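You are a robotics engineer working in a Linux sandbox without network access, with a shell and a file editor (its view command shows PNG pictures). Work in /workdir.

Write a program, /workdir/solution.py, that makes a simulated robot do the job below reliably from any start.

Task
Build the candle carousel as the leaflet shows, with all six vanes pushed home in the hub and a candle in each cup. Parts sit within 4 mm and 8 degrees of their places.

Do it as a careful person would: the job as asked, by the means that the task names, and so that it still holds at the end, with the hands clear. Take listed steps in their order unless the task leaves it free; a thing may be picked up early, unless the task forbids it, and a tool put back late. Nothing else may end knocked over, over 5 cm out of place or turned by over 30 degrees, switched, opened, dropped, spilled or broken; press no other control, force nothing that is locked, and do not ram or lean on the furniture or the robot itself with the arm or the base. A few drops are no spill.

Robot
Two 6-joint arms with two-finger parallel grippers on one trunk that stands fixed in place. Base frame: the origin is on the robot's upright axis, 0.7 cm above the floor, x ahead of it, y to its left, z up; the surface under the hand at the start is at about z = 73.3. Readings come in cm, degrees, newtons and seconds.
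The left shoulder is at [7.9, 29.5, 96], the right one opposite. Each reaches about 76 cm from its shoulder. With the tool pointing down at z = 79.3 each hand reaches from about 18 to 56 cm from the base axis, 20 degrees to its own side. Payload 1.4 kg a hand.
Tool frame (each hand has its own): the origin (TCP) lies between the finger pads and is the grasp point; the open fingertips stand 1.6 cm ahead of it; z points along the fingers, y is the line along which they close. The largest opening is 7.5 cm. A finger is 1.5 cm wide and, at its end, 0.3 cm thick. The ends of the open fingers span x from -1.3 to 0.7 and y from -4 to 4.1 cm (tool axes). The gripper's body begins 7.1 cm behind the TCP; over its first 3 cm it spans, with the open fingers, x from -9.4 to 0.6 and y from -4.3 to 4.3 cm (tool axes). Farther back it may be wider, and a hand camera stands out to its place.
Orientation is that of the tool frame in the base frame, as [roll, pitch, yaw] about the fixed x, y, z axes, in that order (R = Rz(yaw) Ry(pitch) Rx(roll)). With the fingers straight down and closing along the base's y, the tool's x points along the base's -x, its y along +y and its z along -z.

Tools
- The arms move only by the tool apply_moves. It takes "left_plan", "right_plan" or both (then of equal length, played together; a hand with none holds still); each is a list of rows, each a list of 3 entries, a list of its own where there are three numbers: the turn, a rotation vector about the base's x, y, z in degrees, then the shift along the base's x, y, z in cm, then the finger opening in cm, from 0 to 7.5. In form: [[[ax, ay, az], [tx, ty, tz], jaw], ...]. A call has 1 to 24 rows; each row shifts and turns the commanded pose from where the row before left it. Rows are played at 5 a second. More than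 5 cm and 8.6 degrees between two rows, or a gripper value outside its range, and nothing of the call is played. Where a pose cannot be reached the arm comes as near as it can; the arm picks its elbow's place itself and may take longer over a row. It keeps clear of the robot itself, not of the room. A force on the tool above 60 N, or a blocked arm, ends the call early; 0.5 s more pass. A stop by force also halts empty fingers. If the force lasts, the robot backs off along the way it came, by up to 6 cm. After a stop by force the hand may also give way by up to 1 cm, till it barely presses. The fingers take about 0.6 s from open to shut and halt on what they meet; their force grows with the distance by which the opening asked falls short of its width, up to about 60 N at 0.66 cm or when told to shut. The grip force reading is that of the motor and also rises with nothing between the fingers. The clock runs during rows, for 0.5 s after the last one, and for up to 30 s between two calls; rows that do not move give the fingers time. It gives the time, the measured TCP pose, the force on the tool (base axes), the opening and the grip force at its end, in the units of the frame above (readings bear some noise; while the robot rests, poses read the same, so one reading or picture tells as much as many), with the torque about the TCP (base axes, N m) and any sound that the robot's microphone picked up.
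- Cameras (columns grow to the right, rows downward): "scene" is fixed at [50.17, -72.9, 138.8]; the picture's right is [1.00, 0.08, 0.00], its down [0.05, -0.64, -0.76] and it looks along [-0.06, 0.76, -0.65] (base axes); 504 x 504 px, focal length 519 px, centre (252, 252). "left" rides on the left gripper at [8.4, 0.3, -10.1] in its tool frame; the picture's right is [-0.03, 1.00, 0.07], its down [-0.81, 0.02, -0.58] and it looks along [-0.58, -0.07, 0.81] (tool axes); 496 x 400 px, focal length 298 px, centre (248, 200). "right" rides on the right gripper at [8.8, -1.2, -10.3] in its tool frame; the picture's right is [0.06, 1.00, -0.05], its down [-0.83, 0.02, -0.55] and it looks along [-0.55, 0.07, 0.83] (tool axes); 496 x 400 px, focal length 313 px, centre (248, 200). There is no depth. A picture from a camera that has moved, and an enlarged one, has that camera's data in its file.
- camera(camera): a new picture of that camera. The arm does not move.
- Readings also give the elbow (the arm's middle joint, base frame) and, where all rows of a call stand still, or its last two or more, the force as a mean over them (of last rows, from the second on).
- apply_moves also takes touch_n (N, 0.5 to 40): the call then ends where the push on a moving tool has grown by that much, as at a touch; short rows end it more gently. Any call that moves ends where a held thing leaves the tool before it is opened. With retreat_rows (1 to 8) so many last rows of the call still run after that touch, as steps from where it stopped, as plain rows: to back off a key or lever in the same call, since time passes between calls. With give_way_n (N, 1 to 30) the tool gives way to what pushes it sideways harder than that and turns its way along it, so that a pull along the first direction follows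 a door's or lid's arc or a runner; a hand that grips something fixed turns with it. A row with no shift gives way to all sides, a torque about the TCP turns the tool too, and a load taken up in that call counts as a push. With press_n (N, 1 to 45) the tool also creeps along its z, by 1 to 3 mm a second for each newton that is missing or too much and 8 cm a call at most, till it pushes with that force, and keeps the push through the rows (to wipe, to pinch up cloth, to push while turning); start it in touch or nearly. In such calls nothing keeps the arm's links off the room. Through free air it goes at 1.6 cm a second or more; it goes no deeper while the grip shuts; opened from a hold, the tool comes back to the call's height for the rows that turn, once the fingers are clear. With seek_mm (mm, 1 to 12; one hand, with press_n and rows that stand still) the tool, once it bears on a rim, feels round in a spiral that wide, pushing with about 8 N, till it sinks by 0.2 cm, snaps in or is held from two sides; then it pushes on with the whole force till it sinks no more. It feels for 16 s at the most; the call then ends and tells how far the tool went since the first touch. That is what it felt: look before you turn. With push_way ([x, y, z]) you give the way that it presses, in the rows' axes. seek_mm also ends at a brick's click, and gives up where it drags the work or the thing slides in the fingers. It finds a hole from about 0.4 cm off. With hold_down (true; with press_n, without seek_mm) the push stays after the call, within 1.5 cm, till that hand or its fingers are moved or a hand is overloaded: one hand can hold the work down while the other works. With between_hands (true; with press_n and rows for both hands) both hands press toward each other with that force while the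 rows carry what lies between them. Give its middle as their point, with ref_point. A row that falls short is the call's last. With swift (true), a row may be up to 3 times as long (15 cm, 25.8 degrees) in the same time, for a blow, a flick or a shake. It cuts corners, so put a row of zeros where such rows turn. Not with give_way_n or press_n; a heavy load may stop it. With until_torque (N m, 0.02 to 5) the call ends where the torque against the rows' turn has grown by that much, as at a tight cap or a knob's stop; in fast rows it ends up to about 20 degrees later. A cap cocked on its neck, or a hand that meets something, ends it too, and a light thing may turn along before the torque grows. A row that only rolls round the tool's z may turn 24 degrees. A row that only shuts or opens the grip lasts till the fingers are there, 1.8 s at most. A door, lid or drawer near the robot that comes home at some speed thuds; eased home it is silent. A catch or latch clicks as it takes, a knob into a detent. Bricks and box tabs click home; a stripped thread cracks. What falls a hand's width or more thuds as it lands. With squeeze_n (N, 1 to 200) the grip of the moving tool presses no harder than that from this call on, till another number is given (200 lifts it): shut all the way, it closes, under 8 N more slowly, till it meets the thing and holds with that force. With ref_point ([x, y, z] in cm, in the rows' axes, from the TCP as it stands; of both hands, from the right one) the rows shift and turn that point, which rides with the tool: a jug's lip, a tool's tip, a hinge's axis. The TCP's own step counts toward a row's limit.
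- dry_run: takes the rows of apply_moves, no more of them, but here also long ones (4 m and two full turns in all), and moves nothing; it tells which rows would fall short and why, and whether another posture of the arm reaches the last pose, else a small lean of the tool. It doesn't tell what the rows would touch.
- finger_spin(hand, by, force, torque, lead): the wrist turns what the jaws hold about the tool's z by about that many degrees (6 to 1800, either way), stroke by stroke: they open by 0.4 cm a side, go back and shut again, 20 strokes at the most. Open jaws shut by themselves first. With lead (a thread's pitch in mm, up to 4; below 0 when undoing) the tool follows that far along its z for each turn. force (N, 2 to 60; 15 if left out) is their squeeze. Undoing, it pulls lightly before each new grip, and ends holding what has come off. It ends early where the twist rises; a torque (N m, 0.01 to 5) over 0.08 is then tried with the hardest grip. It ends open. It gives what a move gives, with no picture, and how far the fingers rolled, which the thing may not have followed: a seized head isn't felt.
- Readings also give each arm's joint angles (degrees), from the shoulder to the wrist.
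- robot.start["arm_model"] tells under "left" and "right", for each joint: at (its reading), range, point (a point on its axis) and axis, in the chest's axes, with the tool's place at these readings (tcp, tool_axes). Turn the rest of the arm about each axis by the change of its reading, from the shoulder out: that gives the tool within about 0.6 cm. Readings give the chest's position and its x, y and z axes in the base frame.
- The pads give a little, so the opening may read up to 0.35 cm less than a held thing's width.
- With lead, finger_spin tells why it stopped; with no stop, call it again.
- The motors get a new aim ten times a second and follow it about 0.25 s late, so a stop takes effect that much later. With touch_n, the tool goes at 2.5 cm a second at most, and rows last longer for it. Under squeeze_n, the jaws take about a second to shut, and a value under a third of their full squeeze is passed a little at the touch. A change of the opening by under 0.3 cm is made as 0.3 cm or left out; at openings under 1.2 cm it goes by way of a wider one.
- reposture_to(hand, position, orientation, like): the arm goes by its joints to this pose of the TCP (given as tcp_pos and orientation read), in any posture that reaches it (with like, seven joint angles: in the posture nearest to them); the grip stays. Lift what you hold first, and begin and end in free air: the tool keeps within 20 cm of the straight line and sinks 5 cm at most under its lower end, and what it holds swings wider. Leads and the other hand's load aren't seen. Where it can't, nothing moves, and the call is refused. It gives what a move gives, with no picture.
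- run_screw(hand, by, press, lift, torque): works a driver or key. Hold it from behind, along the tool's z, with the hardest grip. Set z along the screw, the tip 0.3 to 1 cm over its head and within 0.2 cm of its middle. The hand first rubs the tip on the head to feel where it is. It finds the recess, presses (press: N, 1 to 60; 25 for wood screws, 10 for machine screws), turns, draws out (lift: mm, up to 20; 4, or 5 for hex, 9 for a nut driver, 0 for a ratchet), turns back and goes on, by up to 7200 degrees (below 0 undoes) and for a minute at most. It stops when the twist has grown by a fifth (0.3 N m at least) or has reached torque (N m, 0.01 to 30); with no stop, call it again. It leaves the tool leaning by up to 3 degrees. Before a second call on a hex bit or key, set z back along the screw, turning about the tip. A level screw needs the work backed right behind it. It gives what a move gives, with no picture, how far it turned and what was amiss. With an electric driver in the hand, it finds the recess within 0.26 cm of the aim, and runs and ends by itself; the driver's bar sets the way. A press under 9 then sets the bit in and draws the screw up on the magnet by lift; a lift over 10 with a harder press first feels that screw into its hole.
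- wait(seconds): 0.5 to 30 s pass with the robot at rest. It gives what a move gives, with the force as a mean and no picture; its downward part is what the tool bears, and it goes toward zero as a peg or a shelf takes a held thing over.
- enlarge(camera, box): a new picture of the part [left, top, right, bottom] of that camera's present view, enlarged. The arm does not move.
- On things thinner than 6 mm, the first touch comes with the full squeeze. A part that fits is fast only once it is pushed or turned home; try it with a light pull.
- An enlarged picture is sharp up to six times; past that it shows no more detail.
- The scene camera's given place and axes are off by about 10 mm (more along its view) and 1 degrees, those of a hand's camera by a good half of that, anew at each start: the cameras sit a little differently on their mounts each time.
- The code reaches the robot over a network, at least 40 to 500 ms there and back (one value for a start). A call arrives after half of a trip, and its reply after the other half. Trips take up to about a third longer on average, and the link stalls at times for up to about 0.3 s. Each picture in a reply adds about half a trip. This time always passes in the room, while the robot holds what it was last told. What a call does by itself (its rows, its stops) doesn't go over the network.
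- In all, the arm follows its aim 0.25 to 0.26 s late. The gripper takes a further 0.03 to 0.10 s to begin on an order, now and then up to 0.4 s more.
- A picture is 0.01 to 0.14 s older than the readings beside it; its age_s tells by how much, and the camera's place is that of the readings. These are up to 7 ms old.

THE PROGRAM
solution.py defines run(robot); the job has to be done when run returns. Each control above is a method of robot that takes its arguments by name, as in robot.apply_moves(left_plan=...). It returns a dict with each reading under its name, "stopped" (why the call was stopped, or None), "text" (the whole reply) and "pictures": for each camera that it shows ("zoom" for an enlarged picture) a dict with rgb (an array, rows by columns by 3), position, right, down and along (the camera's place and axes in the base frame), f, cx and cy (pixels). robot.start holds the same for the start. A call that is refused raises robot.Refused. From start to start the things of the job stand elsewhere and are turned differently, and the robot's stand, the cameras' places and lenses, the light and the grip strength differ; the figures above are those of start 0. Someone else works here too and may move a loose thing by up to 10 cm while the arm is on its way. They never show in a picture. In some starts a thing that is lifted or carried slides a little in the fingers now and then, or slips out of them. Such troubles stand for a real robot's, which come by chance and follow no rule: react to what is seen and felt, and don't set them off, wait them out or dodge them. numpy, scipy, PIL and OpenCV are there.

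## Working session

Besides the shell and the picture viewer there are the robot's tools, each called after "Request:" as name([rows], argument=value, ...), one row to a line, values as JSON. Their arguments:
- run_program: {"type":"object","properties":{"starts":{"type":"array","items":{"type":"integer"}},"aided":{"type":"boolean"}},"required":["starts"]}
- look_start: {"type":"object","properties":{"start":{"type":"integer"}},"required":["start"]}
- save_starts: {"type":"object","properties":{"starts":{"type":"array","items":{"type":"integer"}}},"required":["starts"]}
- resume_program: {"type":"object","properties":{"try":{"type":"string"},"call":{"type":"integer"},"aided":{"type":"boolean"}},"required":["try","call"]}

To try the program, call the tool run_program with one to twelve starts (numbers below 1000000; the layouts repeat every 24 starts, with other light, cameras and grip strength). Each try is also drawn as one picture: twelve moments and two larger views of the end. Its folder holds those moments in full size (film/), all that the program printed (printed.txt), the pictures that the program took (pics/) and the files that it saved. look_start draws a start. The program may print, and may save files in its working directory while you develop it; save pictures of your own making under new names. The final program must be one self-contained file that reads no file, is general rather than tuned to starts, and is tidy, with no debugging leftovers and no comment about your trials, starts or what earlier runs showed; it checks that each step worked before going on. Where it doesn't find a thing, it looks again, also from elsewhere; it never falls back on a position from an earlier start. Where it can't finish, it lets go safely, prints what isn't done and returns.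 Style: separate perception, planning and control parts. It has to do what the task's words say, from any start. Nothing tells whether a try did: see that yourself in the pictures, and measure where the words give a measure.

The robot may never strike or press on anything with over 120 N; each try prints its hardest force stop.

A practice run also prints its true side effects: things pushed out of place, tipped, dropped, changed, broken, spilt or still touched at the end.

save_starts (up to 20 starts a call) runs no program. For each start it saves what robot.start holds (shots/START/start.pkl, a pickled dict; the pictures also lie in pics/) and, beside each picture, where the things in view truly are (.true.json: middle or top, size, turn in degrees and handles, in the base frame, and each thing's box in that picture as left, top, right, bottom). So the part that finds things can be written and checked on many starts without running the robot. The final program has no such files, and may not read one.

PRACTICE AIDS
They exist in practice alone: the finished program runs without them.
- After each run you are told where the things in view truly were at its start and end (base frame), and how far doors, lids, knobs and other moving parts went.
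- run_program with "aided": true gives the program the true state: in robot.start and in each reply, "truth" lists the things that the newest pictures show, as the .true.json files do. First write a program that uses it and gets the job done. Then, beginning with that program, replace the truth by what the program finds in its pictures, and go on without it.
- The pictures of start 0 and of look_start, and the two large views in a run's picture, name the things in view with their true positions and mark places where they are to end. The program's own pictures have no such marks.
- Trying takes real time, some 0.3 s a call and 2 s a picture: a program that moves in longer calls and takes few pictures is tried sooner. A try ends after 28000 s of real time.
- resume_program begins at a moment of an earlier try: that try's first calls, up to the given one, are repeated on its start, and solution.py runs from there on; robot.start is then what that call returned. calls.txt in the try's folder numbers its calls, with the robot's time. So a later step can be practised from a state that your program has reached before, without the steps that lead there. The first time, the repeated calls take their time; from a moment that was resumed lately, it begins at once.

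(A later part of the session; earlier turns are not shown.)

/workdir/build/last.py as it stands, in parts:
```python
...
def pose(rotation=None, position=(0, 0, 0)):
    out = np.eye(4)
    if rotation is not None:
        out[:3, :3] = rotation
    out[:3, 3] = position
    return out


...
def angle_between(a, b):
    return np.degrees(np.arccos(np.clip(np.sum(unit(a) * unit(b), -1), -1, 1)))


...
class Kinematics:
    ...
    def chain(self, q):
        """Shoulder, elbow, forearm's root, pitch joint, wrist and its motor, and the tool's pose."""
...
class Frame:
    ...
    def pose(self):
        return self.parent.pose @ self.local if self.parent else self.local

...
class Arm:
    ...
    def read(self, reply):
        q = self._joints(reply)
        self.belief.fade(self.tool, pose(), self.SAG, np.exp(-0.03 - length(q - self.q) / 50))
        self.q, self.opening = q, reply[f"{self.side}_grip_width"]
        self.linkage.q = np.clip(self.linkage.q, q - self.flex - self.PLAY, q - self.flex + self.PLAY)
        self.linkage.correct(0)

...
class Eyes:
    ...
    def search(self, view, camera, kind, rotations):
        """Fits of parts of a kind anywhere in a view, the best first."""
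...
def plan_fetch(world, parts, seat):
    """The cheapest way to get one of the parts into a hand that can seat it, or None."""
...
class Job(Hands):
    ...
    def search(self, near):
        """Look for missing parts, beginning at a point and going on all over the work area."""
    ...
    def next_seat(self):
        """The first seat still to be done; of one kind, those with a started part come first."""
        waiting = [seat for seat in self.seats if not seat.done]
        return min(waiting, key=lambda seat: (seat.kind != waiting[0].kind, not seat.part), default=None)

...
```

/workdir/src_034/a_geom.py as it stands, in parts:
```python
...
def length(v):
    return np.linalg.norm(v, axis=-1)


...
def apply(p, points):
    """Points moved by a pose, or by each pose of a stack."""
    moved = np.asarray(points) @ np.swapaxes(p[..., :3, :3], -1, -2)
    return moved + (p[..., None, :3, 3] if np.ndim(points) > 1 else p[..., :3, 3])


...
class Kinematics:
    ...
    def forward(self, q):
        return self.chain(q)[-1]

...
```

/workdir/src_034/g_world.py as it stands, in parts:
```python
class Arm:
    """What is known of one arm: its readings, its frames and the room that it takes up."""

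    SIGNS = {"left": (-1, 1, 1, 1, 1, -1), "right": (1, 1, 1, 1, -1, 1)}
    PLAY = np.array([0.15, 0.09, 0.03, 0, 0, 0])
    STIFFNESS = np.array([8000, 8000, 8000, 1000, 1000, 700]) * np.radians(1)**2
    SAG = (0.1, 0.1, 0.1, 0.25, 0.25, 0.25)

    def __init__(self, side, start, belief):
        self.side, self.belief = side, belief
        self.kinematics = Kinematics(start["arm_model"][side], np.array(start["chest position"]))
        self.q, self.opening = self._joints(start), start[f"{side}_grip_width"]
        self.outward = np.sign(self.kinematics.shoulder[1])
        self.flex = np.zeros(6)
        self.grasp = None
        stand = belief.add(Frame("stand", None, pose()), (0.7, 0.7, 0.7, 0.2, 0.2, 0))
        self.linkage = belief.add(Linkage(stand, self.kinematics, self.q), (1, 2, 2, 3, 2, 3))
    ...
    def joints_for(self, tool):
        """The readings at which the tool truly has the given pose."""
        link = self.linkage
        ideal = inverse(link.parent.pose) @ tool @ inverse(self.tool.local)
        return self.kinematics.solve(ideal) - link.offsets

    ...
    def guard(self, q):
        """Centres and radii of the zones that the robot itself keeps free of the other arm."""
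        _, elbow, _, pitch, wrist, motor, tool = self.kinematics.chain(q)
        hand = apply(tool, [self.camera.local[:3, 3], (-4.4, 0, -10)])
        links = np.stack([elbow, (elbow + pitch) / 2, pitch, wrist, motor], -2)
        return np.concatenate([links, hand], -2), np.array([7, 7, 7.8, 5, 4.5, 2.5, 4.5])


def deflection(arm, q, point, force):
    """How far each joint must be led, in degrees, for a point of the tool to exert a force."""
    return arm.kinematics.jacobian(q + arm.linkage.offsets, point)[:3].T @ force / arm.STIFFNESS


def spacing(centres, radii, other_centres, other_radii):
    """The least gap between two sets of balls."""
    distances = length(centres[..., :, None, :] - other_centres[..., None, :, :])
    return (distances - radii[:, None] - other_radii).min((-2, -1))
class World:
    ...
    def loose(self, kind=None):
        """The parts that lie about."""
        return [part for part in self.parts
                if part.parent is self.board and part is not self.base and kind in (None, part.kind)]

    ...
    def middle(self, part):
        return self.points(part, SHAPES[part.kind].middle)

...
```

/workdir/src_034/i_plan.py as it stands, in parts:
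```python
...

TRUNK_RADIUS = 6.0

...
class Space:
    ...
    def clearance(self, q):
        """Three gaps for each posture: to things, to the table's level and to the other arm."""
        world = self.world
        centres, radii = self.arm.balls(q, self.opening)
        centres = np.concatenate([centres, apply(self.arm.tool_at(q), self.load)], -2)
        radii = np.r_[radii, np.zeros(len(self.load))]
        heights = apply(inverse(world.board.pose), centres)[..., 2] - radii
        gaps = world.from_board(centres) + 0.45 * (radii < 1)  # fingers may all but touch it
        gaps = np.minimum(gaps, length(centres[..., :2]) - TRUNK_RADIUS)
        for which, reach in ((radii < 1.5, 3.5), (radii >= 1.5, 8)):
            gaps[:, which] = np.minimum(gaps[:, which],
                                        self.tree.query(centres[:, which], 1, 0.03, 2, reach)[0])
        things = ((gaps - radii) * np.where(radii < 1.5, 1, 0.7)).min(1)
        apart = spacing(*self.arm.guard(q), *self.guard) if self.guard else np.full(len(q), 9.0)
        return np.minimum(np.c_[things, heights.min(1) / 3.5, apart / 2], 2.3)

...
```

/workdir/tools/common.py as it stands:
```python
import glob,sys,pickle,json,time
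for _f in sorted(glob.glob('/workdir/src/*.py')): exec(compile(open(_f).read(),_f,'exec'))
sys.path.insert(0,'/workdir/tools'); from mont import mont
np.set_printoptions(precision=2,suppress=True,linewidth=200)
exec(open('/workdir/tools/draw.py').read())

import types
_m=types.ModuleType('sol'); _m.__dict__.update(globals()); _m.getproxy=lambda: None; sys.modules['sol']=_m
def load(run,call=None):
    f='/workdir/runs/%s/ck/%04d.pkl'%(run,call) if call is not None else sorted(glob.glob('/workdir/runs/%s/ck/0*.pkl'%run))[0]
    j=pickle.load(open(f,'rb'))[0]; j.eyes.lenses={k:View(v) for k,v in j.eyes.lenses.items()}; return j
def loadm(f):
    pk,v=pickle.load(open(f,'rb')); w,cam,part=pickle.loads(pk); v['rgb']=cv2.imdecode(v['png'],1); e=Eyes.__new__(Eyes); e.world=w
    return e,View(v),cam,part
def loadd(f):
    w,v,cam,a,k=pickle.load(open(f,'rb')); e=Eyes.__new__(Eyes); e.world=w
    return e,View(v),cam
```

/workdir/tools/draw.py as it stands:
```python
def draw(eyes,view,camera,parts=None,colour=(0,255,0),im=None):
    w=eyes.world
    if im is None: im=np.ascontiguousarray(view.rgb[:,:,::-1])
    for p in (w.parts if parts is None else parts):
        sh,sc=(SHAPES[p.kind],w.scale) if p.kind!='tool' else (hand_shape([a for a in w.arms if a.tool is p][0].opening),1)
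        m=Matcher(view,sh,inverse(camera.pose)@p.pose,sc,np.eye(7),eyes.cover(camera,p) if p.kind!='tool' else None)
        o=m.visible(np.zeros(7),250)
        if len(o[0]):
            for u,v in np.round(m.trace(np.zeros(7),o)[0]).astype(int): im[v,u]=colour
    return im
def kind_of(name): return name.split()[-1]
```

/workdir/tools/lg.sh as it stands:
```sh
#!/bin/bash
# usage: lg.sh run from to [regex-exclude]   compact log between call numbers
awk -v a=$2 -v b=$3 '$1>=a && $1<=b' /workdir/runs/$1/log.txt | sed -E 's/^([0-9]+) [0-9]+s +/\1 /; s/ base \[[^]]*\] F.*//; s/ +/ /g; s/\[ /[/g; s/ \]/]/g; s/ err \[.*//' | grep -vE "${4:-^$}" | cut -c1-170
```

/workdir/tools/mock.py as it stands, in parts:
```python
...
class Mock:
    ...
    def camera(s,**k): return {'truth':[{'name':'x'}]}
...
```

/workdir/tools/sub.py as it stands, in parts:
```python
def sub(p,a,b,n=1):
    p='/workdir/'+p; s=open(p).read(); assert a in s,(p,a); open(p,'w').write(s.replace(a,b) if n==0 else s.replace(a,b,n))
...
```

View /tmp/m.png

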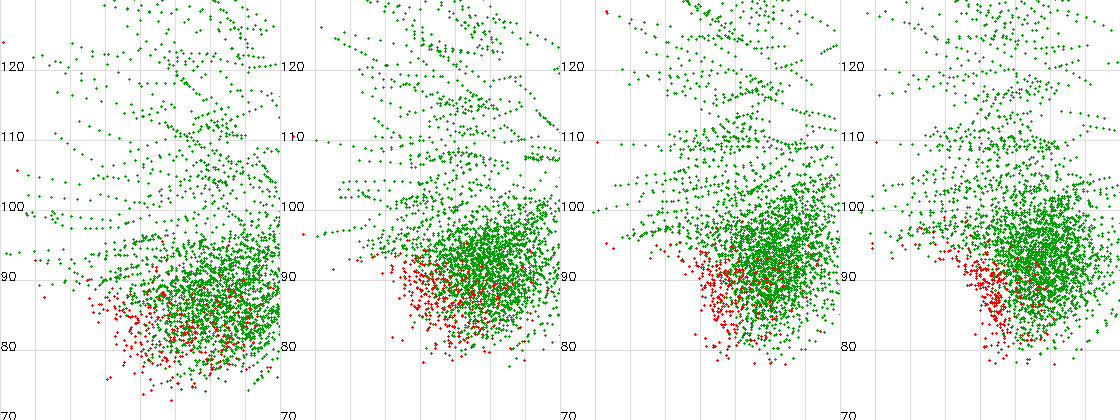

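```bash
cd /workdir; cat > /tmp/b4.py <<'E'
exec(open('/workdir/tools/common.py').read())
import re
from scipy.optimize import least_squares
j=load('035_start255'); w=j.world; A=dict(left=w.arms[0],right=w.arms[1])
O,N,ok,no=pickle.load(open('/tmp/on.pkl','rb'))
TO=np.array([A[s].kinematics.forward(q) for s,q in ok]); TN=np.array([A[s].kinematics.forward(q) for s,q in no])
def ds(x,P,T):
    P=np.concatenate([P[:,:6],apply(T,[x[9:12]]),P[:,8:9]],1)
    return length(np.maximum(P[...,[0,2]]-x[:2],0))-np.r_[x[2:9],x[12]]
def res(x): return np.r_[ds(x,N,TN).min(1)+0.5,2*np.minimum(ds(x,O,TO).min(1),0),0.02*(x-x0)]
for x0 in ([9,85,7,7,7.8,5,4.5,2.5,11,-4,0,-7,3],[3,80,15,15,15,13,12,10,20,-4,0,-7,11],[8,86,9,9,10,8,7,5,13,-4,0,-7,6]):
    x0=np.array(x0,float)
    r=least_squares(res,x0,loss='cauchy',f_scale=0.7); x=r.x; D=ds(x,N,TN)
    print(x,r.cost,np.percentile(D.min(1),[5,25,50,75,85,95]),np.percentile(ds(x,O,TO).min(1),[0,0.5,2,5]),np.bincount(D.argmin(1)))
D=D.min(1)
for i in np.flatnonzero(D>1.5)[:40]: print(no[i][1].round(),D[i].round(1),' '.join(str(c.round(0)) for c in N[i,[2,3,4,5,6,8]]))
E
timeout 200 python /tmp/b4.py; grep -n "class Kinematics" -A75 src/a_geom.py
```

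```text
[19.72 88.13 19.67  7.    0.69  0.44  0.53  0.09  2.19 -5.16  0.21 -6.65  0.33] 36.57538306338676 [-1.14 -0.33 -0.33 -0.09  0.1   1.06] [-0.33 -0.33 -0.09  0.41] [  3   0   3  14   7  59  63 132]
[19.63 88.13 19.67  9.51  0.5   0.44  0.54  0.09  2.26 -5.17  0.21 -6.69  0.34] 36.57343871022774 [-1.15 -0.34 -0.34 -0.09  0.09  1.05] [-0.34 -0.34 -0.09  0.47] [  3   1   2  14   7  60  63 131]
[19.63 88.08 19.73  9.57  0.5   0.46  0.54  0.1   2.28 -5.18  0.2  -6.65  0.35] 36.45424178311676 [-1.15 -0.35 -0.35 -0.1   0.13  1.09] [-0.35 -0.35 -0.1   0.48] [  3   1   2  14   7  60  63 131]
[-80.  -1. 100.  66. -33. -78.] 14.6 [ 11.   4. 124.] [ 11.   2. 117.] [ 12.  -4. 119.] [ -3.   3. 117.] [  8.  -0. 112.] [ -1.  -2. 106.]
[-82. -12.  90.  -5. -33. -43.] 14.0 [  9.  11. 133.] [ 10.   4. 135.] [  9.   6. 141.] [ -0.  -1. 126.] [  7.  -2. 137.] [ -0. -10. 136.]
[-77.  54.  70. -16.  -8. -51.] 1.9 [ 17. -16. 102.] [ 19. -23. 100.] [ 19. -25. 106.] [  9. -27.  90.] [ 19. -29.  98.] [ 16. -38.  92.]
[-76.  42. 120. -65.   6.  29.] 2.6 [14. -2. 94.] [16. -9. 93.] [ 16. -10. 100.] [ 24. -12.  82.] [ 18. -15.  93.] [ 23. -23.  88.]
[-76.  31. 131. -56.   1.  42.] 1.7 [13.  2. 97.] [15. -5. 95.] [ 15.  -7. 102.] [25. -7. 85.] [ 16. -11.  94.] [ 22. -19.  88.]
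[-50.   3. 132.  49. -50.  27.] 1.5 [ 22.  11. 109.] [ 22.  12. 102.] [ 26.   7. 101.] [14. 20. 93.] [18.  8. 98.] [10.  8. 90.]
[72. -7. 72. 69. 59. 11.] 14.4 [ 12. -12. 138.] [ 14.  -7. 133.] [ 15.  -3. 137.] [  6. -12. 122.] [  9.  -3. 130.] [  0.  -0. 124.]
[ 79.  18. 117.  34.  52.  52.] 4.1 [ 12.   1. 108.] [ 13.   3. 101.] [ 14.   9. 102.] [  0.  -4. 102.] [ 8.  4. 97.] [-3.  4. 93.]
[ 78.  28. 137. -60.  54. -78.] 1.8 [12. -4. 97.] [13.  3. 95.] [ 14.   5. 101.] [18. 15. 90.] [ 9.  8. 94.] [ 5. 18. 90.]
[ 77.  43.  98. -25.  29. -96.] 1.6 [ 15.   9. 100.] [16. 15. 97.] [ 17.  18. 103.] [26. 25. 94.] [14. 21. 94.] [15. 31. 90.]
121:class Kinematics:
122-    """Closed-form kinematics of one arm. Joints: pan, shoulder, elbow, pitch, roll, spin."""
123-
124-    def __init__(self, model, chest):
125-        points, axes = np.array(model["point"]), np.array(model["axis"])
126-        at, limits = np.array(model["at"]), np.array(model["range"])
127-        wrist = points[5] + axes[5] * ((points[6] - points[5]) @ axes[5])
128-        forearm = points[4] - points[3]
129-        outward = np.cross(axes[1], Z)
130-        self.shoulder = np.r_[points[0, :2], points[1, 2]] + chest
131-        self.offset = (points[1] - points[0]) @ outward
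132-        self.upper = length(points[3] - points[1])
133-        self.fore = length(forearm)
134-        self.link = length(wrist - points[4])
135-        self.bend = at[1] + at[3] - np.degrees(np.arctan2(forearm @ outward, forearm[2]))
136-        self.wrist_in_tool = np.array(model["tool_axes"]) @ (wrist - model["tcp"])
137-        self.limits = np.array([[-110, 110], limits[1], [self.bend, limits[3, 1]], limits[4],
138-                                limits[5] - 90, limits[6]])
139-
140-    def chain(self, q):
141-        """Shoulder, elbow, forearm's root, pitch joint, wrist and its motor, and the tool's pose."""
142-        q = np.radians(np.asarray(q, float))[..., None]
143-        out = np.cos(q[..., 0, :]) * X + np.sin(q[..., 0, :]) * Y
144-        side = np.cross(Z, out)
145-
146-        def along(angle):
147-            return np.sin(angle) * out + np.cos(angle) * Z
148-
149-        shoulder = self.shoulder + self.offset * out
150-        elbow = shoulder + self.upper * along(q[..., 1, :])
151-        pitch = elbow + self.fore * along(q[..., 1, :] + q[..., 2, :] - np.radians(self.bend))
152-        root = pitch - self.fore * np.cos(np.radians(self.bend)) * along(q[..., 1:3, :].sum(-2))
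153-        link = along(q[..., 1:4, :].sum(-2))
154-        wrist = pitch + self.link * link
155-        z = np.cos(q[..., 4, :]) * link + np.sin(q[..., 4, :]) * side
156-        neutral = np.cross(side, link)
157-        x = np.cos(q[..., 5, :]) * neutral + np.sin(q[..., 5, :]) * np.cross(z, neutral)
158-        tool = np.zeros(z.shape[:-1] + (4, 4))
159-        tool[..., :3, :3] = np.stack([x, np.cross(z, x), z], -1)
160-        tool[..., :3, 3] = wrist - tool[..., :3, :3] @ self.wrist_in_tool
161-        tool[..., 3, 3] = 1
162-        return shoulder, elbow, root, pitch, wrist, wrist - 6.5 * neutral, tool
163-
164-    def forward(self, q):
165-        return self.chain(q)[-1]
166-
167-    def jacobian(self, q, point=(0, 0, 0)):
168-        """The nudge of a point of the tool for one degree of each joint."""
169-        here, *others = self.forward(q + np.vstack([np.zeros(6), 0.01 * np.eye(6)])) @ shift(*point)
170-        return np.array([gap(here, other) for other in others]).T / 0.01
171-
172-    def solve(self, tool):
173-        """Joint angles for tool poses; out of reach, the elbow comes out beyond its limit."""
174-        x, z = tool[..., :3, 0], tool[..., :3, 2]
175-        wrist = tool[..., :3, 3] + tool[..., :3, :3] @ self.wrist_in_tool - self.shoulder
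176-        pan = heading(wrist)
177-        out, side = level(pan), level(pan + 90)
178-        link_angle = np.arctan2(-np.sum(z * out, -1), -z[..., 2]) + np.pi
179-        link = np.sin(link_angle)[..., None] * out + np.cos(link_angle)[..., None] * Z
180-        neutral = np.cross(side, link)
181-        spin = np.arctan2(np.sum(x * np.cross(z, neutral), -1), np.sum(x * neutral, -1))
182-        reach = np.sum(wrist * out, -1) - self.offset - self.link * np.sin(link_angle)
183-        rise = wrist[..., 2] - self.link * np.cos(link_angle)
184-        cosine = (reach**2 + rise**2 - self.upper**2 - self.fore**2) / (2 * self.upper * self.fore)
185-        elbow = np.arccos(np.clip(cosine, -1, 1)) - np.sqrt(2 * np.maximum(cosine - 1, 0))
186-        shoulder = np.arctan2(reach, rise) - np.arctan2(
187-            self.fore * np.sin(elbow), self.upper + self.fore * np.cos(elbow))
188-        elbow = elbow + np.radians(self.bend)
189-        roll = np.arcsin(np.clip(np.sum(z * side, -1), -1, 1))
190-        return np.degrees(np.stack(
191-            [np.radians(pan), shoulder, elbow, link_angle - shoulder - elbow, roll, spin], -1))
192-
193-    def room(self, q):
194-        """Each joint's distance from its nearer limit."""
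195-        return np.minimum(q - self.limits[:, 0], self.limits[:, 1] - q)
196-
```

```bash
cd /workdir; cat > /tmp/e.py <<'E'
exec(open('/workdir/tools/sub.py').read())
sub('src/g_world.py','''        return np.concatenate([links, hand], -2), np.array([7, 7, 7.8, 5, 4.5, 2.5, 4.5])
''','''        return np.concatenate([links, hand], -2), np.array([7, 7, 7.8, 5, 4.5, 2.5, 4.5])

    def from_trunk(self, q):
        """How far the wrist and the hand are from the box that the robot guards round its trunk."""
        *_, pitch, wrist, motor, tool = self.kinematics.chain(q)
        hand = apply(tool, [self.camera.local[:3, 3], (0, 0, 0), (-5.2, 0, -6.7)])
        points = np.concatenate([np.stack([pitch, wrist, motor], -2), hand], -2)
        beyond = points[..., ::2] - (self.TRUNK_FRONT, self.TRUNK_TOP)
        gaps = length(np.maximum(beyond, 0)) + np.minimum(beyond.max(-1), 0)
        return (gaps - (0.5, 0.5, 0.5, 0.1, 0.4, 2.3)).min(-1)
''')
sub('src/g_world.py','''    SAG = (0.1, 0.1, 0.1, 0.25, 0.25, 0.25)
''','''    SAG = (0.1, 0.1, 0.1, 0.25, 0.25, 0.25)
    TRUNK_FRONT, TRUNK_TOP = 19.7, 88.1
''')
sub('src/i_plan.py','''        things = ((gaps - radii) * np.where(radii < 1.5, 1, 0.7)).min(1)
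''','''        things = ((gaps - radii) * np.where(radii < 1.5, 1, 0.7)).min(1)
        things = np.minimum(things, self.arm.from_trunk(q) - 0.5)
''')
sub('src/i_plan.py','TRUNK_RADIUS = 6.0','MAST_RADIUS = 6.0')
sub('src/i_plan.py','- TRUNK_RADIUS)','- MAST_RADIUS)')
E
python /tmp/e.py; cat > /tmp/b5.py <<'E'
exec(open('/workdir/tools/common.py').read())
import re
j=load('034_start255',1329); w=j.world; L,R=w.arms
for tag,q in (('ok',[56,20,120,40,-21,91]),('no',[57,24,123,33,-21,91]),('ok',[48,25,124,31,-5,82]),('no',[48,28,126,28,-5,82]),('ok',[44,28,124,28,1,80]),('ok',[52,19,122,39,16,-93]),('no',[52,24,125,32,16,-93])):
    q=np.array(q,float); print(tag,R.from_trunk(q).round(1),R.from_trunk(q+j.servos[R].slack).round(1))
print(j.servos[R].slack,j.servos[L].slack)
P=[]
for f in glob.glob('/workdir/runs/03[0-4]*/log.txt'):
    for l in open(f):
        m=re.search(r'glide (\w+) \d+ \[.*?\] q \[(.*?)\]',l)
        if m:
            a=L if m[1]=='left' else R; q=np.array(m[2].split(),float); P.append((round(a.from_trunk(q),1),q,f.split('/')[3],l.split()[0]))
P.sort(key=lambda p:p[0])
for p in P[:25]: print(*p)
for c in (1329,1473,1703):
    j=load('034_start255',c); w=j.world; w.tried.clear(); t=time.time()
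    p=plan_fetch(w,w.loose('vane'),j.next_seat()); T=p.part.pose@p.grasp.local; q=p.arm.joints_for(T)
    print(c,p.cost,p.arm.side,w.middle(p.part),p.staged,q.round(),p.arm.from_trunk(q),angle_between(T[:3,2],-Z),time.time()-t)
E
timeout 400 python /tmp/b5.py
```

```text
ok 0.3 0.3
no -2.7 -2.8
ok -0.5 -0.5
no -2.5 -2.5
ok -0.8 -0.8
ok 0.3 0.3
no -0.2 -0.1
[-0.12  0.04  0.18 -0.81  0.46  0.32] [ 0.22 -0.59  0.01  0.15 -0.16 -0.02]
-3.2 [ 30.  13. 144.  18.  -2.   4.] 034_start244 260
-3.1 [ 35.   9. 145.  17.  -0.  -1.] 032_start19 215
-2.6 [ 42.  12. 138.  20.  -2.   7.] 033_start9 213
-2.6 [ 30.  10. 144.  22.  -2.   4.] 034_start244 257
-2.2 [ 42.  15. 138.  16.  -2.   7.] 033_start9 216
-1.8 [ 32.  14. 139.  27.  -2.  -6.] 032_start4 332
-1.7 [ 34.   5. 144.  22.  -2.  11.] 034_start259 245
-1.6 [ 34.   5. 144.  22.  -0.  -1.] 032_start19 212
-1.5 [ 31.  17. 139.  23.  -2.  -5.] 032_start4 335
-1.3 [ 46.  15. 132.  18.   0.   9.] 033_start23 131
-1.3 [ 46.  14. 132.  18.  -0.  10.] 032_start23 130
-1.2 [ 46.  17. 133.  14.   0.  10.] 032_start23 133
-1.0 [ 46.  18. 132.  15.   0.   9.] 033_start23 134
-0.8 [ 44.  28. 124.  28.   1.  80.] 034_start255 1723
-0.5 [ 39.  16. 133.  22. -10.  35.] 033_start23 1274
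-0.5 [ 48.  25. 124.  31.  -5.  82.] 034_start255 1488
-0.4 [ 46.  12. 129.  23.   0.   9.] 033_start23 138
-0.3 [ 46.  11. 130.  23.   0.   9.] 032_start23 139
-0.2 [ 42.   8. 135.  26.  -2.   7.] 033_start9 220
-0.0 [ 30.   5. 141.  29.  -2.   4.] 034_start244 264
0.1 [ 48.  24. 124.  31.  -4.  83.] 034_start255 1671
0.2 [ 73.  44. 103. -19.  -6. -19.] 033_start23 542
0.2 [ 25.  12. 138.  25.   3. -11.] 032_start23 197
0.3 [ 56.  20. 120.  40. -21.  91.] 034_start255 1339
0.3 [ 52.  19. 122.  39.  16. -93.] 034_start255 1707
1329 10.647448820587021 right [ 49.1  -22.66  76.47] False [ 18.  48.  82.  41.   5. -70.] 28.412856330886576 6.105452245310399 6.7198646068573
1473 13.798492521401744 right [ 41.72 -12.88  75.35] False [ 25.  36. 106.  26.   7. -25.] 15.613432827304313 10.317488062882157 11.807415008544922
1703 14.169802346023044 right [ 39.62 -29.11  75.33] False [ 12.  36. 107.  40.   7. -88.] 18.91365566722753 8.772136264144287 9.310230731964111
```

```bash
cd /workdir; cat > /tmp/b6.py <<'E'
exec(open('/workdir/tools/common.py').read())
import re
j=load('035_start255'); w=j.world; A=dict(left=w.arms[0],right=w.arms[1])
O,N,ok,no=pickle.load(open('/tmp/on.pkl','rb'))
for f in glob.glob('/workdir/runs/03[0-4]*/log.txt'):
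    for l in open(f):
        m=re.search(r'glide (\w+) \d+ \[.*?\] q \[(.*?)\]',l)
        if m: ok.append((m[1],np.array(m[2].split(),float)))
def pts(s,q):
    a=A[s]; *_, pitch, wrist, motor, tool = a.kinematics.chain(q)
    P=np.vstack([pitch,wrist,motor,apply(tool, [a.camera.local[:3, 3], (0, 0, 0), (-5.2, 0, -6.7)])]); b=P[:,::2]-(19.7,88.1)
    g=length(np.maximum(b,0))+np.minimum(b.max(-1),0)-(0.5, 0.5, 0.5, 0.1, 0.4, 2.3); k=g.argmin(); return g[k],k,P[k]
print('accepted inside'); 
for g,k,p in sorted((pts(*x) for x in ok),key=lambda t:t[0])[:18]: print(round(g,1),k,p.round(1))
print('rejected, wide')
for g,k,p in sorted((pts(*x) for x in no),key=lambda t:-abs(t[2][1]))[:18]: print(round(g,1),k,p.round(1))
E
timeout 400 python /tmp/b6.py
```

```text
accepted inside
-2.4 3 [10.1  2.7 85.8]
-2.3 4 [16.6 -3.7 86.2]
-2.3 4 [17.8  3.1 85.9]
-2.2 4 [17.9 -2.  84.9]
-2.2 4 [17.9 13.5 84.7]
-2.1 4 [16.8  5.8 86.4]
-2.1 3 [17.4 46.  86.1]
-2.0 3 [15.1  4.8 86.2]
-2.0 3 [17.2 46.  86.2]
-2.0 3 [16.3 42.3 86.2]
-1.9 3 [17.7  5.4 86.3]
-1.9 4 [ 18.  -14.5  86.6]
-1.8 3 [15.5 37.3 86.4]
-1.8 3 [11.1  2.8 86.4]
-1.7 3 [18.1  4.9 77.5]
-1.7 4 [18.   7.9 86.8]
-1.7 3 [17.2  4.1 86.5]
-1.6 4 [18.5  5.8 86.8]
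rejected, wide
0.6 4 [20.7 34.3 88.1]
1.5 4 [15.4 31.2 90. ]
-1.5 4 [ 13.8 -30.9  87. ]
-0.9 4 [15.5 30.7 87.6]
-2.5 3 [ 17.3 -28.6  85.7]
-0.7 3 [ 19.1 -27.5  78.1]
1.9 3 [  9.4 -27.1  90.1]
-1.1 4 [ 19.  -26.9  86. ]
-0.9 3 [18.9 26.4 84.1]
0.6 4 [12.5 25.8 89.1]
-2.9 4 [17.2 25.4 84. ]
0.0 4 [ 20.1 -24.9  83.6]
-0.5 4 [13.8 23.8 88. ]
-3.3 3 [ 16.5 -23.7  84. ]
-0.9 3 [11.  23.5 87.3]
-1.2 3 [18.6 21.9 84.9]
-2.1 3 [ 17.4 -21.3  86.1]
-4.1 4 [16.  21.2 84. ]
```

```bash
cd /workdir; cat > /tmp/e.py <<'E'
exec(open('/workdir/tools/sub.py').read())
sub('src/g_world.py','''        beyond = points[..., ::2] - (self.TRUNK_FRONT, self.TRUNK_TOP)
''','''        points[..., 1] = np.abs(points[..., 1])
        beyond = points - self.TRUNK_CORNER
''')
sub('src/g_world.py','(0.5, 0.5, 0.5, 0.1, 0.4, 2.3)','(0.7, 0.7, 0.7, 0, 0.4, 2.7)')
sub('src/g_world.py','TRUNK_FRONT, TRUNK_TOP = 19.7, 88.1','TRUNK_CORNER = (19.7, 36.0, 88.1)')
sub('src/i_plan.py','self.arm.from_trunk(q) - 0.5)','self.arm.from_trunk(q))')
E
python /tmp/e.py; cat > /tmp/b5.py <<'E'
exec(open('/workdir/tools/common.py').read())
for c in (1087,1329,1703):
    j=load('034_start255',c); w=j.world; w.tried.clear()
    for parts in (w.loose('vane'),[p for p in w.loose('vane') if w.middle(p)[0]<28]):
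        t=time.time(); p=plan_fetch(w,parts,j.next_seat())
        if not p: print(c,None,time.time()-t); continue
        T=p.part.pose@p.grasp.local; q=p.arm.joints_for(T)
        print(c,p.cost,p.arm.side,w.middle(p.part),p.staged,q.round(),p.arm.from_trunk(q),angle_between(T[:3,2],-Z),p.grasp.hold.spot,time.time()-t)
E
timeout 500 python /tmp/b5.py;  tools/ov.sh 034_start255 3 0.9 1718 1721 1724
```

```text
1087 9.051280700634923 right [ 32.33 -21.68  76.53] False [  3.  19. 135.  22.   1.  96.] 11.174849505577797 0.3193890983775732 (2.3, 0, 0) 3.298130989074707
1087 15.508728363435553 right [26.82 -9.45 75.24] False [ 56.  39. 107.  48.   5. -86.] 0.7987645814331392 18.079105478963047 (2.75, 0, 0) 6.810016632080078
1329 10.647448820587021 right [ 49.1  -22.66  76.47] False [ 18.  48.  82.  41.   5. -70.] 28.012856330886578 6.105452245310399 (2.3, 0, 0) 6.27636456489563
1329 14.302598615339011 right [26.84 -9.3  75.29] False [ 56.  39. 107.  47.   6. -86.] 0.7608321259494799 18.02942573486666 (2.75, 0, 0) 6.5408034324646
1703 14.169802346023044 right [ 39.62 -29.11  75.33] False [ 12.  36. 107.  40.   7. -88.] 18.513655667227532 8.772136264144287 (2.3, 0, 0) 9.034213542938232
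1703 21.908659740495963 right [26.31 -9.45 75.22] True [ 48.  27. 124.  31.  20. -97.] 0.7745820340346325 19.810085380274455 (2.3, 0, 0) 8.732055187225342
```

View /tmp/m.png

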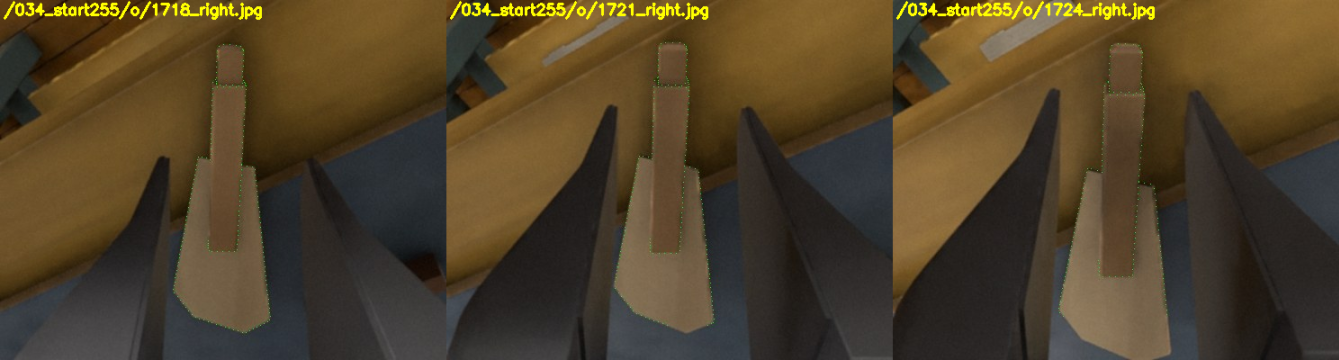

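```bash
cd /workdir; for s in 240 247 251 253 256 259; do echo == $s; grep TROUBLE runs/034_start$s/log.txt | sed -E "s/'step', //; s/'<lambda>', //g; s/'//g" | cut -c1-170; done
```

```text
== 240
425 773s TROUBLE the candle does not go in [fit_from_above, start_in, enter]
== 247
774 1529s TROUBLE the vane has moved [fit_vane, fetch, pick_up, close_on, check]
1172 2583s TROUBLE the vane has moved [fit_vane, fetch, pick_up, close_on, check]
1193 2660s TROUBLE the fingers do not get to the vane [fit_vane, fetch, pick_up, close_on]
1217 2740s TROUBLE the fingers did not close on the vane [fit_vane, fetch, pick_up, close_on]
1243 2809s TROUBLE the fingers did not close on the vane [fit_vane, fetch, pick_up, close_on]
1285 2916s TROUBLE the vane is not where it was [fit_vane, fetch, pick_up, close_on, check]
1427 3268s TROUBLE the fingers did not close on the vane [fit_vane, fetch, pick_up, close_on]
== 251
435 981s TROUBLE the fingers do not get to the candle [fit_from_above, fetch, hand_over, close_on]
470 1048s TROUBLE the fingers do not get to the candle [fit_from_above, fetch, hand_over, close_on]
936 2323s TROUBLE the vane has moved [fit_vane, fetch, pick_up, close_on, check]
1415 3979s TROUBLE the fingers did not close on the vane [fit_vane, fetch, pick_up, close_on]
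== 253
1302 2801s TROUBLE the left arm does not reach [fit_vane, fetch, hand_over, close_on, go, move, route]
== 256
788 1610s TROUBLE the vane has moved [fit_vane, fetch, pick_up, close_on, check]
980 2104s TROUBLE the left arm was stopped on its way [fit_vane, go, move, glide, follow, play]
1160 2751s TROUBLE the vane does not go in [fit_vane, start_in, enter]
1429 3513s TROUBLE the vane has moved [fit_vane, fetch, pick_up, close_on, check]
== 259
246 505s TROUBLE the candle is not where it was [fit_from_above, fetch, pick_up, close_on, check]
993 2153s TROUBLE the vane has moved [fit_vane, fetch, pick_up, close_on, check]
1130 2567s TROUBLE the fingers do not get to the vane [fit_vane, fetch, pick_up, close_on]
1266 2978s TROUBLE the fingers do not get to the vane [fit_vane, fetch, pick_up, close_on]
1289 3044s TROUBLE the fingers do not get to the vane [fit_vane, fetch, pick_up, close_on]
1312 3111s TROUBLE the fingers do not get to the vane [fit_vane, fetch, pick_up, close_on]
```

```bash
cd /workdir; tools/lg.sh 034_start247 1172 1310 "see|regain|inspected|vet|discover|CHECKPOINT" | cut -c1-130; echo; tools/lg.sh 034_start247 1400 1450 "see|regain|inspected|vet|discover|CHECKPOINT" | cut -c1-130
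```

```text
1172 TROUBLE the vane has moved ['step', 'fit_vane', 'fetch', 'pick_up', '<lambda>', 'close_on', 'check']
1174 PLAN 21.0 right relay (9.4, 0, 0) 15.3s
1174 TAKE right vane [40.33 -26.08 75.48] cost 3.8 tilt 3 yaw 79 [2.75 0. 0.] [0.03 0. 1.49]
1176 glide right 2 [40.71 -23.16 82.16] q [17. 29. 104. 43. 0. -60.]
1179 glide right 1 [41.34 -23.42 78.77] q [17. 35. 104. 38. -1. -61.]
1180 steer 0 True 0.5->0.5 [-0.19 0. -0.05 -0.18 0.6 0.1]
1182 glide right 1 [41.47 -23.44 78.25] q [17. 36. 105. 37. -1. -61.]
1187 steer 5 False 6.6->6.5 [-0.21 0. -1.06 -0.09 0.73 0.1]
1193 steer 5 False 6.8->6.9 [-0.26 -0.01 -1.13 -0.05 0.9 0.11]
1193 * tool grasping [0.23 0.01 1.13 0.05 -0.9 -0.11]
1193 TROUBLE the fingers do not get to the vane ['step', 'fit_vane', 'fetch', 'pick_up', '<lambda>', 'close_on']
1195 glide right 1 [41.13 -23.52 83.4] q [17. 29. 102. 46. -1. -61.]
1197 PLAN 28.5 right relay (9.4, 0, 0) 16.6s
1197 TAKE right vane [40.81 -26.36 75.66] cost 3.9 tilt 10 yaw 80 [2.75 0. 0.] [0.03 0. 1.49]
1199 glide right 1 [41.18 -23.6 82.21] q [12. 27. 107. 40. 8. -65.]
1202 glide right 1 [41.21 -23.63 78.51] q [12. 32. 110. 33. 8. -65.]
1203 steer 0 True 0.2->0.2 [-0.01 -0.05 0.17 -0.08 0.11 0.11]
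1205 glide right 1 [40.95 -23.7 77.07] q [12. 34. 110. 31. 8. -65.]
1210 steer 5 False 2.2->1.9 [0.29 0.05 0.11 0.19 -0.63 0.04]
1216 steer 5 False 2.3->2.3 [0.33 0.08 0.17 0.17 -0.65 0.04]
1216 * tool grasping [-0.31 -0.07 -0.17 -0.17 0.65 -0.04]
1217 grip 0 2.04 37.6
1217 TROUBLE the fingers did not close on the vane ['step', 'fit_vane', 'fetch', 'pick_up', '<lambda>', 'close_on']
1218 grip 3.64 3.63 0.1
1220 glide right 1 [40.48 -24.34 82.] q [11. 27. 108. 41. 8. -66.]
1226 glide left 1 [33.25 27.38 104.49] q [2. -11. 101. 65. -24. 43.]
1230 glide right 1 [41. -7.87 104.46] q [26. 20. 67. 69. 21. -36.]
1232 PLAN 33.1 right relay (9.4, 0, 0) 20.2s
1232 TAKE right vane [40.9 -26.23 75.76] cost 4.2 tilt 20 yaw 80 [2.75 0. 0.] [0.03 0. 1.49]
1234 glide right 1 [41.18 -23.83 81.95] q [7. 25. 112. 35. 18. -69.]
1237 glide right 1 [41.36 -23.73 78.74] q [7. 29. 113. 29. 18. -69.]
1238 steer 0 True 0.3->0.3 [-0. -0.1 -0.01 -0.08 0.05 -0.04]
1240 glide right 1 [41.28 -23.75 77.24] q [8. 31. 114. 26. 18. -69.]
1240 steer 0 True 0.9->0.9 [0.11 -0.08 -0.02 -0.08 0.05 -0.04]
1242 steer 1 True 1.3->0.3 [0. -0.05 -0.01 0.02 0.37 -0.03]
1242 * tool grasping [-0.01 0.05 0.01 -0.02 -0.37 0.03]
1243 grip 0 2.04 39.9
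1243 TROUBLE the fingers did not close on the vane ['step', 'fit_vane', 'fetch', 'pick_up', '<lambda>', 'close_on']
1244 grip 3.64 3.63 0.0
1246 glide right 1 [40.48 -25.3 81.95] q [5. 24. 113. 36. 19. -73.]
1248 PLAN 37.6 right relay None Sv18.0s
1248 TAKE right vane [65.55 -14.9 75.09] cost 8.4 tilt 44 yaw 60 [2.3 0. 0.] [0.03 0. 1.49]
1250 glide right 2 [65.63 -12.23 81.12] q [13. 64. 52. 24. 22. -42.]
1253 glide right 1 [66.26 -12.68 77.61] q [12. 69. 52. 20. 22. -44.]
1254 steer 0 True 0.3->0.3 [-0.08 0.01 0.16 0.16 -0.59 0.48]
1256 glide right 1 [66.52 -12.73 76.48] q [12. 70. 52. 18. 23. -44.]
1262 steer 6 True 2.0->0.9 [0.01 0.02 -0.15 0.21 0.35 0.24]
1271 steer 8 False 1.2->1.2 [0.02 0.06 -0.19 0.29 0.18 0.01]
1271 * tool grasping [-0.02 -0.06 0.19 -0.29 -0.18 -0.01]
1272 grip 0 1.29 33.7
1274 glide right 1 [66.31 -12.98 79.13] q [12. 67. 52. 21. 22. -44.]
1277 glide right 2 [49.44 -10.43 81.67] q [33. 34. 112. -5. -14. -57.]
1279 glide right 1 [49.38 -10.42 77.75] q [33. 40. 113. -11. -14. -57.]
1280 grip 2.89 2.89 0.1
1282 glide right 1 [46.26 -11.17 81.68] q [34. 29. 120. -8. -15. -56.]
1282 PLAN 12.0 right relay None Sv10.6s
1282 TAKE right vane [48.94 -12.9 77.86] cost 1.0 tilt 10 yaw 60 [2.3 0. 0.] [-0.22 0. 0.84]
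1284 glide right 2 [50.19 -10.47 82.34] q [24. 58. 52. 62. 6. -33.]
1285 TROUBLE the vane is not where it was ['step', 'fit_vane', 'fetch', 'pick_up', '<lambda>', 'close_on', 'check']
1285 FORGET vane [48.94 -12.9 77.86]
1292 FORGET vane [65.74 5.14 77.12]
1294 glide left 1 [24.13 54.57 105.42] q [51. 0. 87. 69. -0. 1.]
1296 glide right 2 [38.34 -16.7 97.43] q [21. 18. 84. 67. 0. 2.]
1298 PLAN 6.8 right relay (9.4, 0, 0) 6.0s
1298 TAKE right vane [48.68 -12.81 75.78] cost 2.8 tilt 10 yaw 52 [2.3 0. 0.] [0.03 0. 1.49]
1300 glide right 2 [50.34 -10.31 81.94] q [24. 58. 53. 59. 3. -25.]
1303 glide right 1 [50.58 -10.38 78.67] q [24. 60. 57. 53. 3. -26.]
1304 steer 0 True 0.6->0.6 [-0.19 0.07 0.03 0.14 0.03 -0.13]
1306 glide right 1 [50.56 -10.51 77.19] q [24. 60. 60. 50. 3. -25.]
1306 steer 0 True 0.4->0.4 [-0.03 0.05 0.01 -0.05 0.16 0.04]
1307 steer 0 True 0.9->0.9 [0.12 -0.09 0.02 -0.01 0.17 -0.03]
1307 * tool grasping [-0.12 0.09 -0.02 0.01 -0.17 0.03]
1308 grip 0 1.0 34.5
1310 glide right 1 [50.36 -10.45 80.48] q [24. 58. 56. 56. 3. -25.]

1402 * vane pushed 14 [0.1 0.04 0.73] [-0.05 0.09 0. -0.16 0.71 -0.08]
1407 * vane pushed 20 [0.06 0.02 0.71] [-0.03 0.06 0. -0.21 0.63 0.26]
1409 grip 1.72 1.7 0.1
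1411 glide left 1 [43.71 27.31 96.38] q [22. 23. 121. -4. -76. -65.]
1412 grip 6.63 6.62 0.1
1414 glide right 1 [46.42 6.17 98.75] q [32. 24. 96. -2. 33. -14.]
1417 * vane released [0.03 0.01 0.27] [0.01 0.04 0.01 -0.02 0.02 0.27]
1417 PLAN 21.2 right relay (9.4, 0, 0) 9.0s
1417 TAKE right vane [41.13 -26.13 75.79] cost 4.2 tilt 20 yaw 81 [2.75 0. 0.] [0.03 0. 1.49]
1419 glide right 2 [41.19 -23.72 82.16] q [8. 25. 111. 36. 18. -69.]
1422 glide right 1 [41.72 -23.54 78.79] q [8. 30. 113. 29. 18. -70.]
1423 steer 0 True 0.6->0.6 [-0.16 -0.13 -0.08 -0.15 0.2 -0.08]
1425 glide right 1 [41.56 -23.66 77.17] q [8. 32. 114. 26. 18. -70.]
1425 steer 0 True 0.7->0.7 [0.1 -0. 0.06 0.2 -0.15 -0.03]
1426 steer 0 True 0.6->0.6 [0.09 -0.02 0.04 0.18 -0.15 -0.02]
1426 * tool grasping [-0.09 0.02 -0.04 -0.18 0.15 0.02]
1427 grip 0 2.0 35.4
1427 TROUBLE the fingers did not close on the vane ['step', 'fit_vane', 'fetch', 'pick_up', '<lambda>', 'close_on']
1428 grip 3.6 3.59 0.1
1430 glide right 1 [40.87 -25.3 81.96] q [5. 24. 112. 37. 19. -73.]
1432 PLAN 31.8 right relay (9.4, 0, 0) 10.1s
1432 TAKE right vane [41.4 -26. 75.81] cost 9.4 tilt 19 yaw 81 [3.2 0. 0.] [0.03 0. 1.49]
1434 glide right 2 [43.04 -24.36 82.09] q [7. 41. 84. 62. 18. -72.]
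1437 glide right 1 [42.35 -24.28 78.68] q [6. 44. 89. 55. 18. -71.]
1438 steer 0 True 0.8->0.8 [-0.2 0.06 -0.03 -0.11 0.44 -0.02]
1440 glide right 1 [42.04 -24.38 77.65] q [7. 44. 90. 54. 18. -71.]
1445 steer 5 False 3.3->1.4 [-0.09 0.13 -0.18 -0.16 0.27 0.18]
```

```bash
cd /workdir; tools/lg.sh 034_start259 1105 1131 "regain|inspected|vet|discover|CHECKPOINT" | cut -c1-130; tools/lg.sh 034_start259 1244 1345 "see|regain|inspected|vet|discover|CHECKPOINT" | cut -c1-130; ls runs/034_start259/o | awk -F_ '$1>=1110 && $1<=1345' | grep right | tr '\n' ' '; echo;  ls runs/034_start247/o | awk -F_ '$1>=1175 && $1<=1310' | grep right | tr '\n' ' '
```

```text
1105 glide left 1 [42.24 19.28 95.53] q [10. 22. 130. -24. -75. -78.]
1106 grip 6.55 6.59 0.1
1108 glide right 1 [41.64 -1.99 98.6] q [28. 5. 120. -4. 29. -19.]
1109 see left hub True q0.81 n155 s1 [0.28 -0.11 -0.26 -0.06 -1.04 0.76]
1109 see left vane True q0.91 n207 s1 [-0.01 0.08 0.02 -0.25 -0.17 -0.02]
1110 see right hub True q0.89 n134 s5 [-0.2 -0.02 -0.1 0.53 -0.07 -0.4]
1111 see scene hub True q0.96 n220 s3 [-0.11 0.03 -0. -0.2 -0.26 0.05]
1111 see scene vane True q0.95 n196 s18 [0.01 -0.03 0.07 0.97 -0.81 0.69]
1111 * vane released [-0. 0.02 1.15] [0.02 -0. -0.01 -0.21 -1.12 -0.11]
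1111 PLAN 16.8 right relay (9.4, 0, 0) 13.9s
1111 TAKE right vane [54.9 -30.46 75.68] cost 4.0 tilt 35 yaw -10 [1.8 0. 0.] [0.03 0. 1.49]
1113 glide right 3 [50.24 -29.68 81.89] q [2. 30. 108. 12. -9. 6.]
1114 see right vane True q0.93 n212 s4 [-0.3 0.02 0.33 -0.74 0.14 1.47]
1116 glide right 1 [50.75 -29.91 78.5] q [2. 34. 111. 3. -7. 7.]
1117 see right vane True q0.89 n165 s4 [-0.1 0.09 -0.03 -0.21 -0.05 -0.]
1117 steer 0 True 0.7->0.7 [-0.19 -0.19 -0.01 0.02 0.04 -0.19]
1119 glide right 1 [50.69 -29.87 77.6] q [2. 36. 112. 1. -7. 7.]
1124 steer 5 False 4.3->4.1 [-0.12 -0.13 -0.66 0.09 -0.02 -0.13]
1125 see right vane True q0.89 n164 s5 [-0.06 -0.06 0.04 0.16 -0.29 0.22]
1130 steer 5 False 4.6->4.4 [-0.15 -0.1 -0.7 0.2 0.07 -0.19]
1130 * tool grasping [0.15 0.1 0.7 -0.2 -0.07 0.19]
1130 TROUBLE the fingers do not get to the vane ['step', 'fit_vane', 'fetch', 'pick_up', '<lambda>', 'close_on']
1244 glide right 1 [41.16 -1.73 98.45] q [29. 4. 120. -4. 27. -18.]
1246 * vane released [-0. 0.02 0.83] [0.01 -0.01 0.02 0.33 0.75 -0.15]
1246 PLAN 18.6 right relay (9.4, 0, 0) 5.8s
1246 TAKE right vane [55.14 -30.81 75.74] cost 4.0 tilt 35 yaw -10 [1.8 0. 0.] [0.03 0. 1.49]
1248 glide right 3 [50.44 -30.06 81.69] q [1. 30. 110. 10. -7. 6.]
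1251 glide right 1 [50.89 -30.03 78.39] q [2. 35. 111. 2. -7. 7.]
1252 steer 0 True 0.4->0.4 [-0.01 -0.13 0.03 -0.06 0.11 -0.01]
1254 glide right 1 [51.14 -29.96 77.94] q [2. 36. 112. 0. -7. 7.]
1259 steer 5 False 6.7->6.6 [-0.32 -0.07 -1.04 -0.03 1.08 -0.09]
1266 steer 6 False 6.8->9.6 [-1.12 -0.11 -1.12 -0.12 3.06 -0.05]
1266 * tool grasping [1.05 0.1 1.08 0.12 -3.06 0.05]
1266 TROUBLE the fingers do not get to the vane ['step', 'fit_vane', 'fetch', 'pick_up', '<lambda>', 'close_on']
1268 glide right 1 [49.04 -29.72 81.88] q [2. 25. 118. 1. -7. 8.]
1270 PLAN 31.0 right relay (9.4, 0, 0) 8.5s
1270 TAKE right vane [56.36 -30.82 75.67] cost 5.4 tilt 36 yaw -10 [1.8 0. 0.] [0.03 0. 1.49]
1272 glide right 1 [51.9 -30.03 81.89] q [1. 32. 107. 9. -6. 6.]
1275 glide right 1 [51.72 -30.13 78.3] q [1. 36. 109. 3. -7. 6.]
1276 steer 0 True 0.5->0.5 [-0.04 -0.1 0.19 -0.02 0.26 0.08]
1278 glide right 1 [51.75 -29.92 77.58] q [1. 37. 109. 2. -6. 6.]
1283 steer 5 False 4.2->5.2 [-0.56 -0.14 -0.64 -0.29 1.16 -0.32]
1289 steer 5 False 4.7->5.1 [-0.53 -0.04 -0.66 -0.33 0.86 0.]
1289 * tool grasping [0.51 0.04 0.65 0.33 -0.86 -0.]
1289 TROUBLE the fingers do not get to the vane ['step', 'fit_vane', 'fetch', 'pick_up', '<lambda>', 'close_on']
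1291 glide right 1 [49.25 -29.85 81.43] q [2. 27. 115. 6. -6. 6.]
1293 PLAN 24.3 right relay (9.4, 0, 0) 7.0s
1293 TAKE right vane [56.29 -30.8 75.71] cost 5.1 tilt 26 yaw -10 [1.8 0. 0.] [0.03 0. 1.49]
1295 glide right 1 [52.07 -30.07 81.88] q [0. 38. 92. 28. -4. 6.]
1298 glide right 1 [52.58 -30.09 78.43] q [0. 42. 93. 22. -4. 6.]
1299 steer 0 True 0.9->0.9 [-0.21 0.01 0.08 0.09 0.25 -0.13]
1301 glide right 1 [52.76 -30.11 77.94] q [0. 43. 93. 21. -4. 6.]
1306 steer 5 False 6.3->5.4 [-0.41 -0.02 -0.8 -0.37 1.16 -0.25]
1312 steer 5 False 6.5->6.7 [-0.48 0.1 -0.99 -0.48 1.43 -0.16]
1312 * tool grasping [0.45 -0.11 0.97 0.48 -1.43 0.16]
1312 TROUBLE the fingers do not get to the vane ['step', 'fit_vane', 'fetch', 'pick_up', '<lambda>', 'close_on']
1314 glide right 1 [50.5 -30.07 82.13] q [0. 34. 98. 25. -4. 6.]
1320 glide left 1 [34.04 21.15 104.46] q [-11. -8. 98. 67. -24. 43.]
1324 glide right 1 [36.1 -14.37 104.52] q [22. 3. 88. 68. 19. -43.]
1326 PLAN 39.3 right relay (9.4, 0, 0) 7.6s
1326 TAKE right vane [56.67 -30.72 75.62] cost 5.4 tilt 36 yaw -9 [1.8 0. 0.] [0.03 0. 1.49]
1328 glide right 1 [52.15 -30.06 81.57] q [1. 33. 106. 10. -6. 6.]
1331 glide right 1 [52.14 -30.08 78.22] q [1. 37. 108. 4. -6. 6.]
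1332 steer 0 True 0.6->0.6 [0.08 -0.13 0.21 0.02 0.04 -0.09]
1334 glide right 1 [52.42 -30.02 77.68] q [1. 38. 108. 2. -6. 6.]
1340 steer 6 False 4.8->7.2 [-0.94 -0.04 -0.75 0.06 1.89 -0.03]
1345 steer 4 True 6.0->0.7 [-0.12 -0.01 0.01 0.09 0.25 0.33]
1345 * tool grasping [0.11 0.02 -0.01 -0.09 -0.25 -0.33]
1110_right.jpg 1114_right.jpg 1117_right.jpg 1125_right.jpg 1137_right.jpg 1140_right.jpg 1149_right.jpg 1156_right.jpg 1163_right.jpg 1167_right.jpg 1177_right.jpg 1196_right.jpg 1199_right.jpg 1205_right.jpg 1207_right.jpg 1213_right.jpg 1217_right.jpg 1223_right.jpg 1232_right.jpg 1236_right.jpg 1246_right.jpg 1249_right.jpg 1252_right.jpg 1260_right.jpg 1273_right.jpg 1276_right.jpg 1284_right.jpg 1296_right.jpg 1299_right.jpg 1307_right.jpg 1325_right.jpg 1326_right.jpg 1329_right.jpg 1332_right.jpg 1341_right.jpg 
1177_right.jpg 1180_right.jpg 1188_right.jpg 1200_right.jpg 1203_right.jpg 1211_right.jpg 1231_right.jpg 1232_right.jpg 1235_right.jpg 1238_right.jpg 1241_right.jpg 1251_right.jpg 1254_right.jpg 1263_right.jpg 1285_right.jpg 1297_right.jpg 1301_right.jpg 1304_right.jpg 1307_right.jpg 
```

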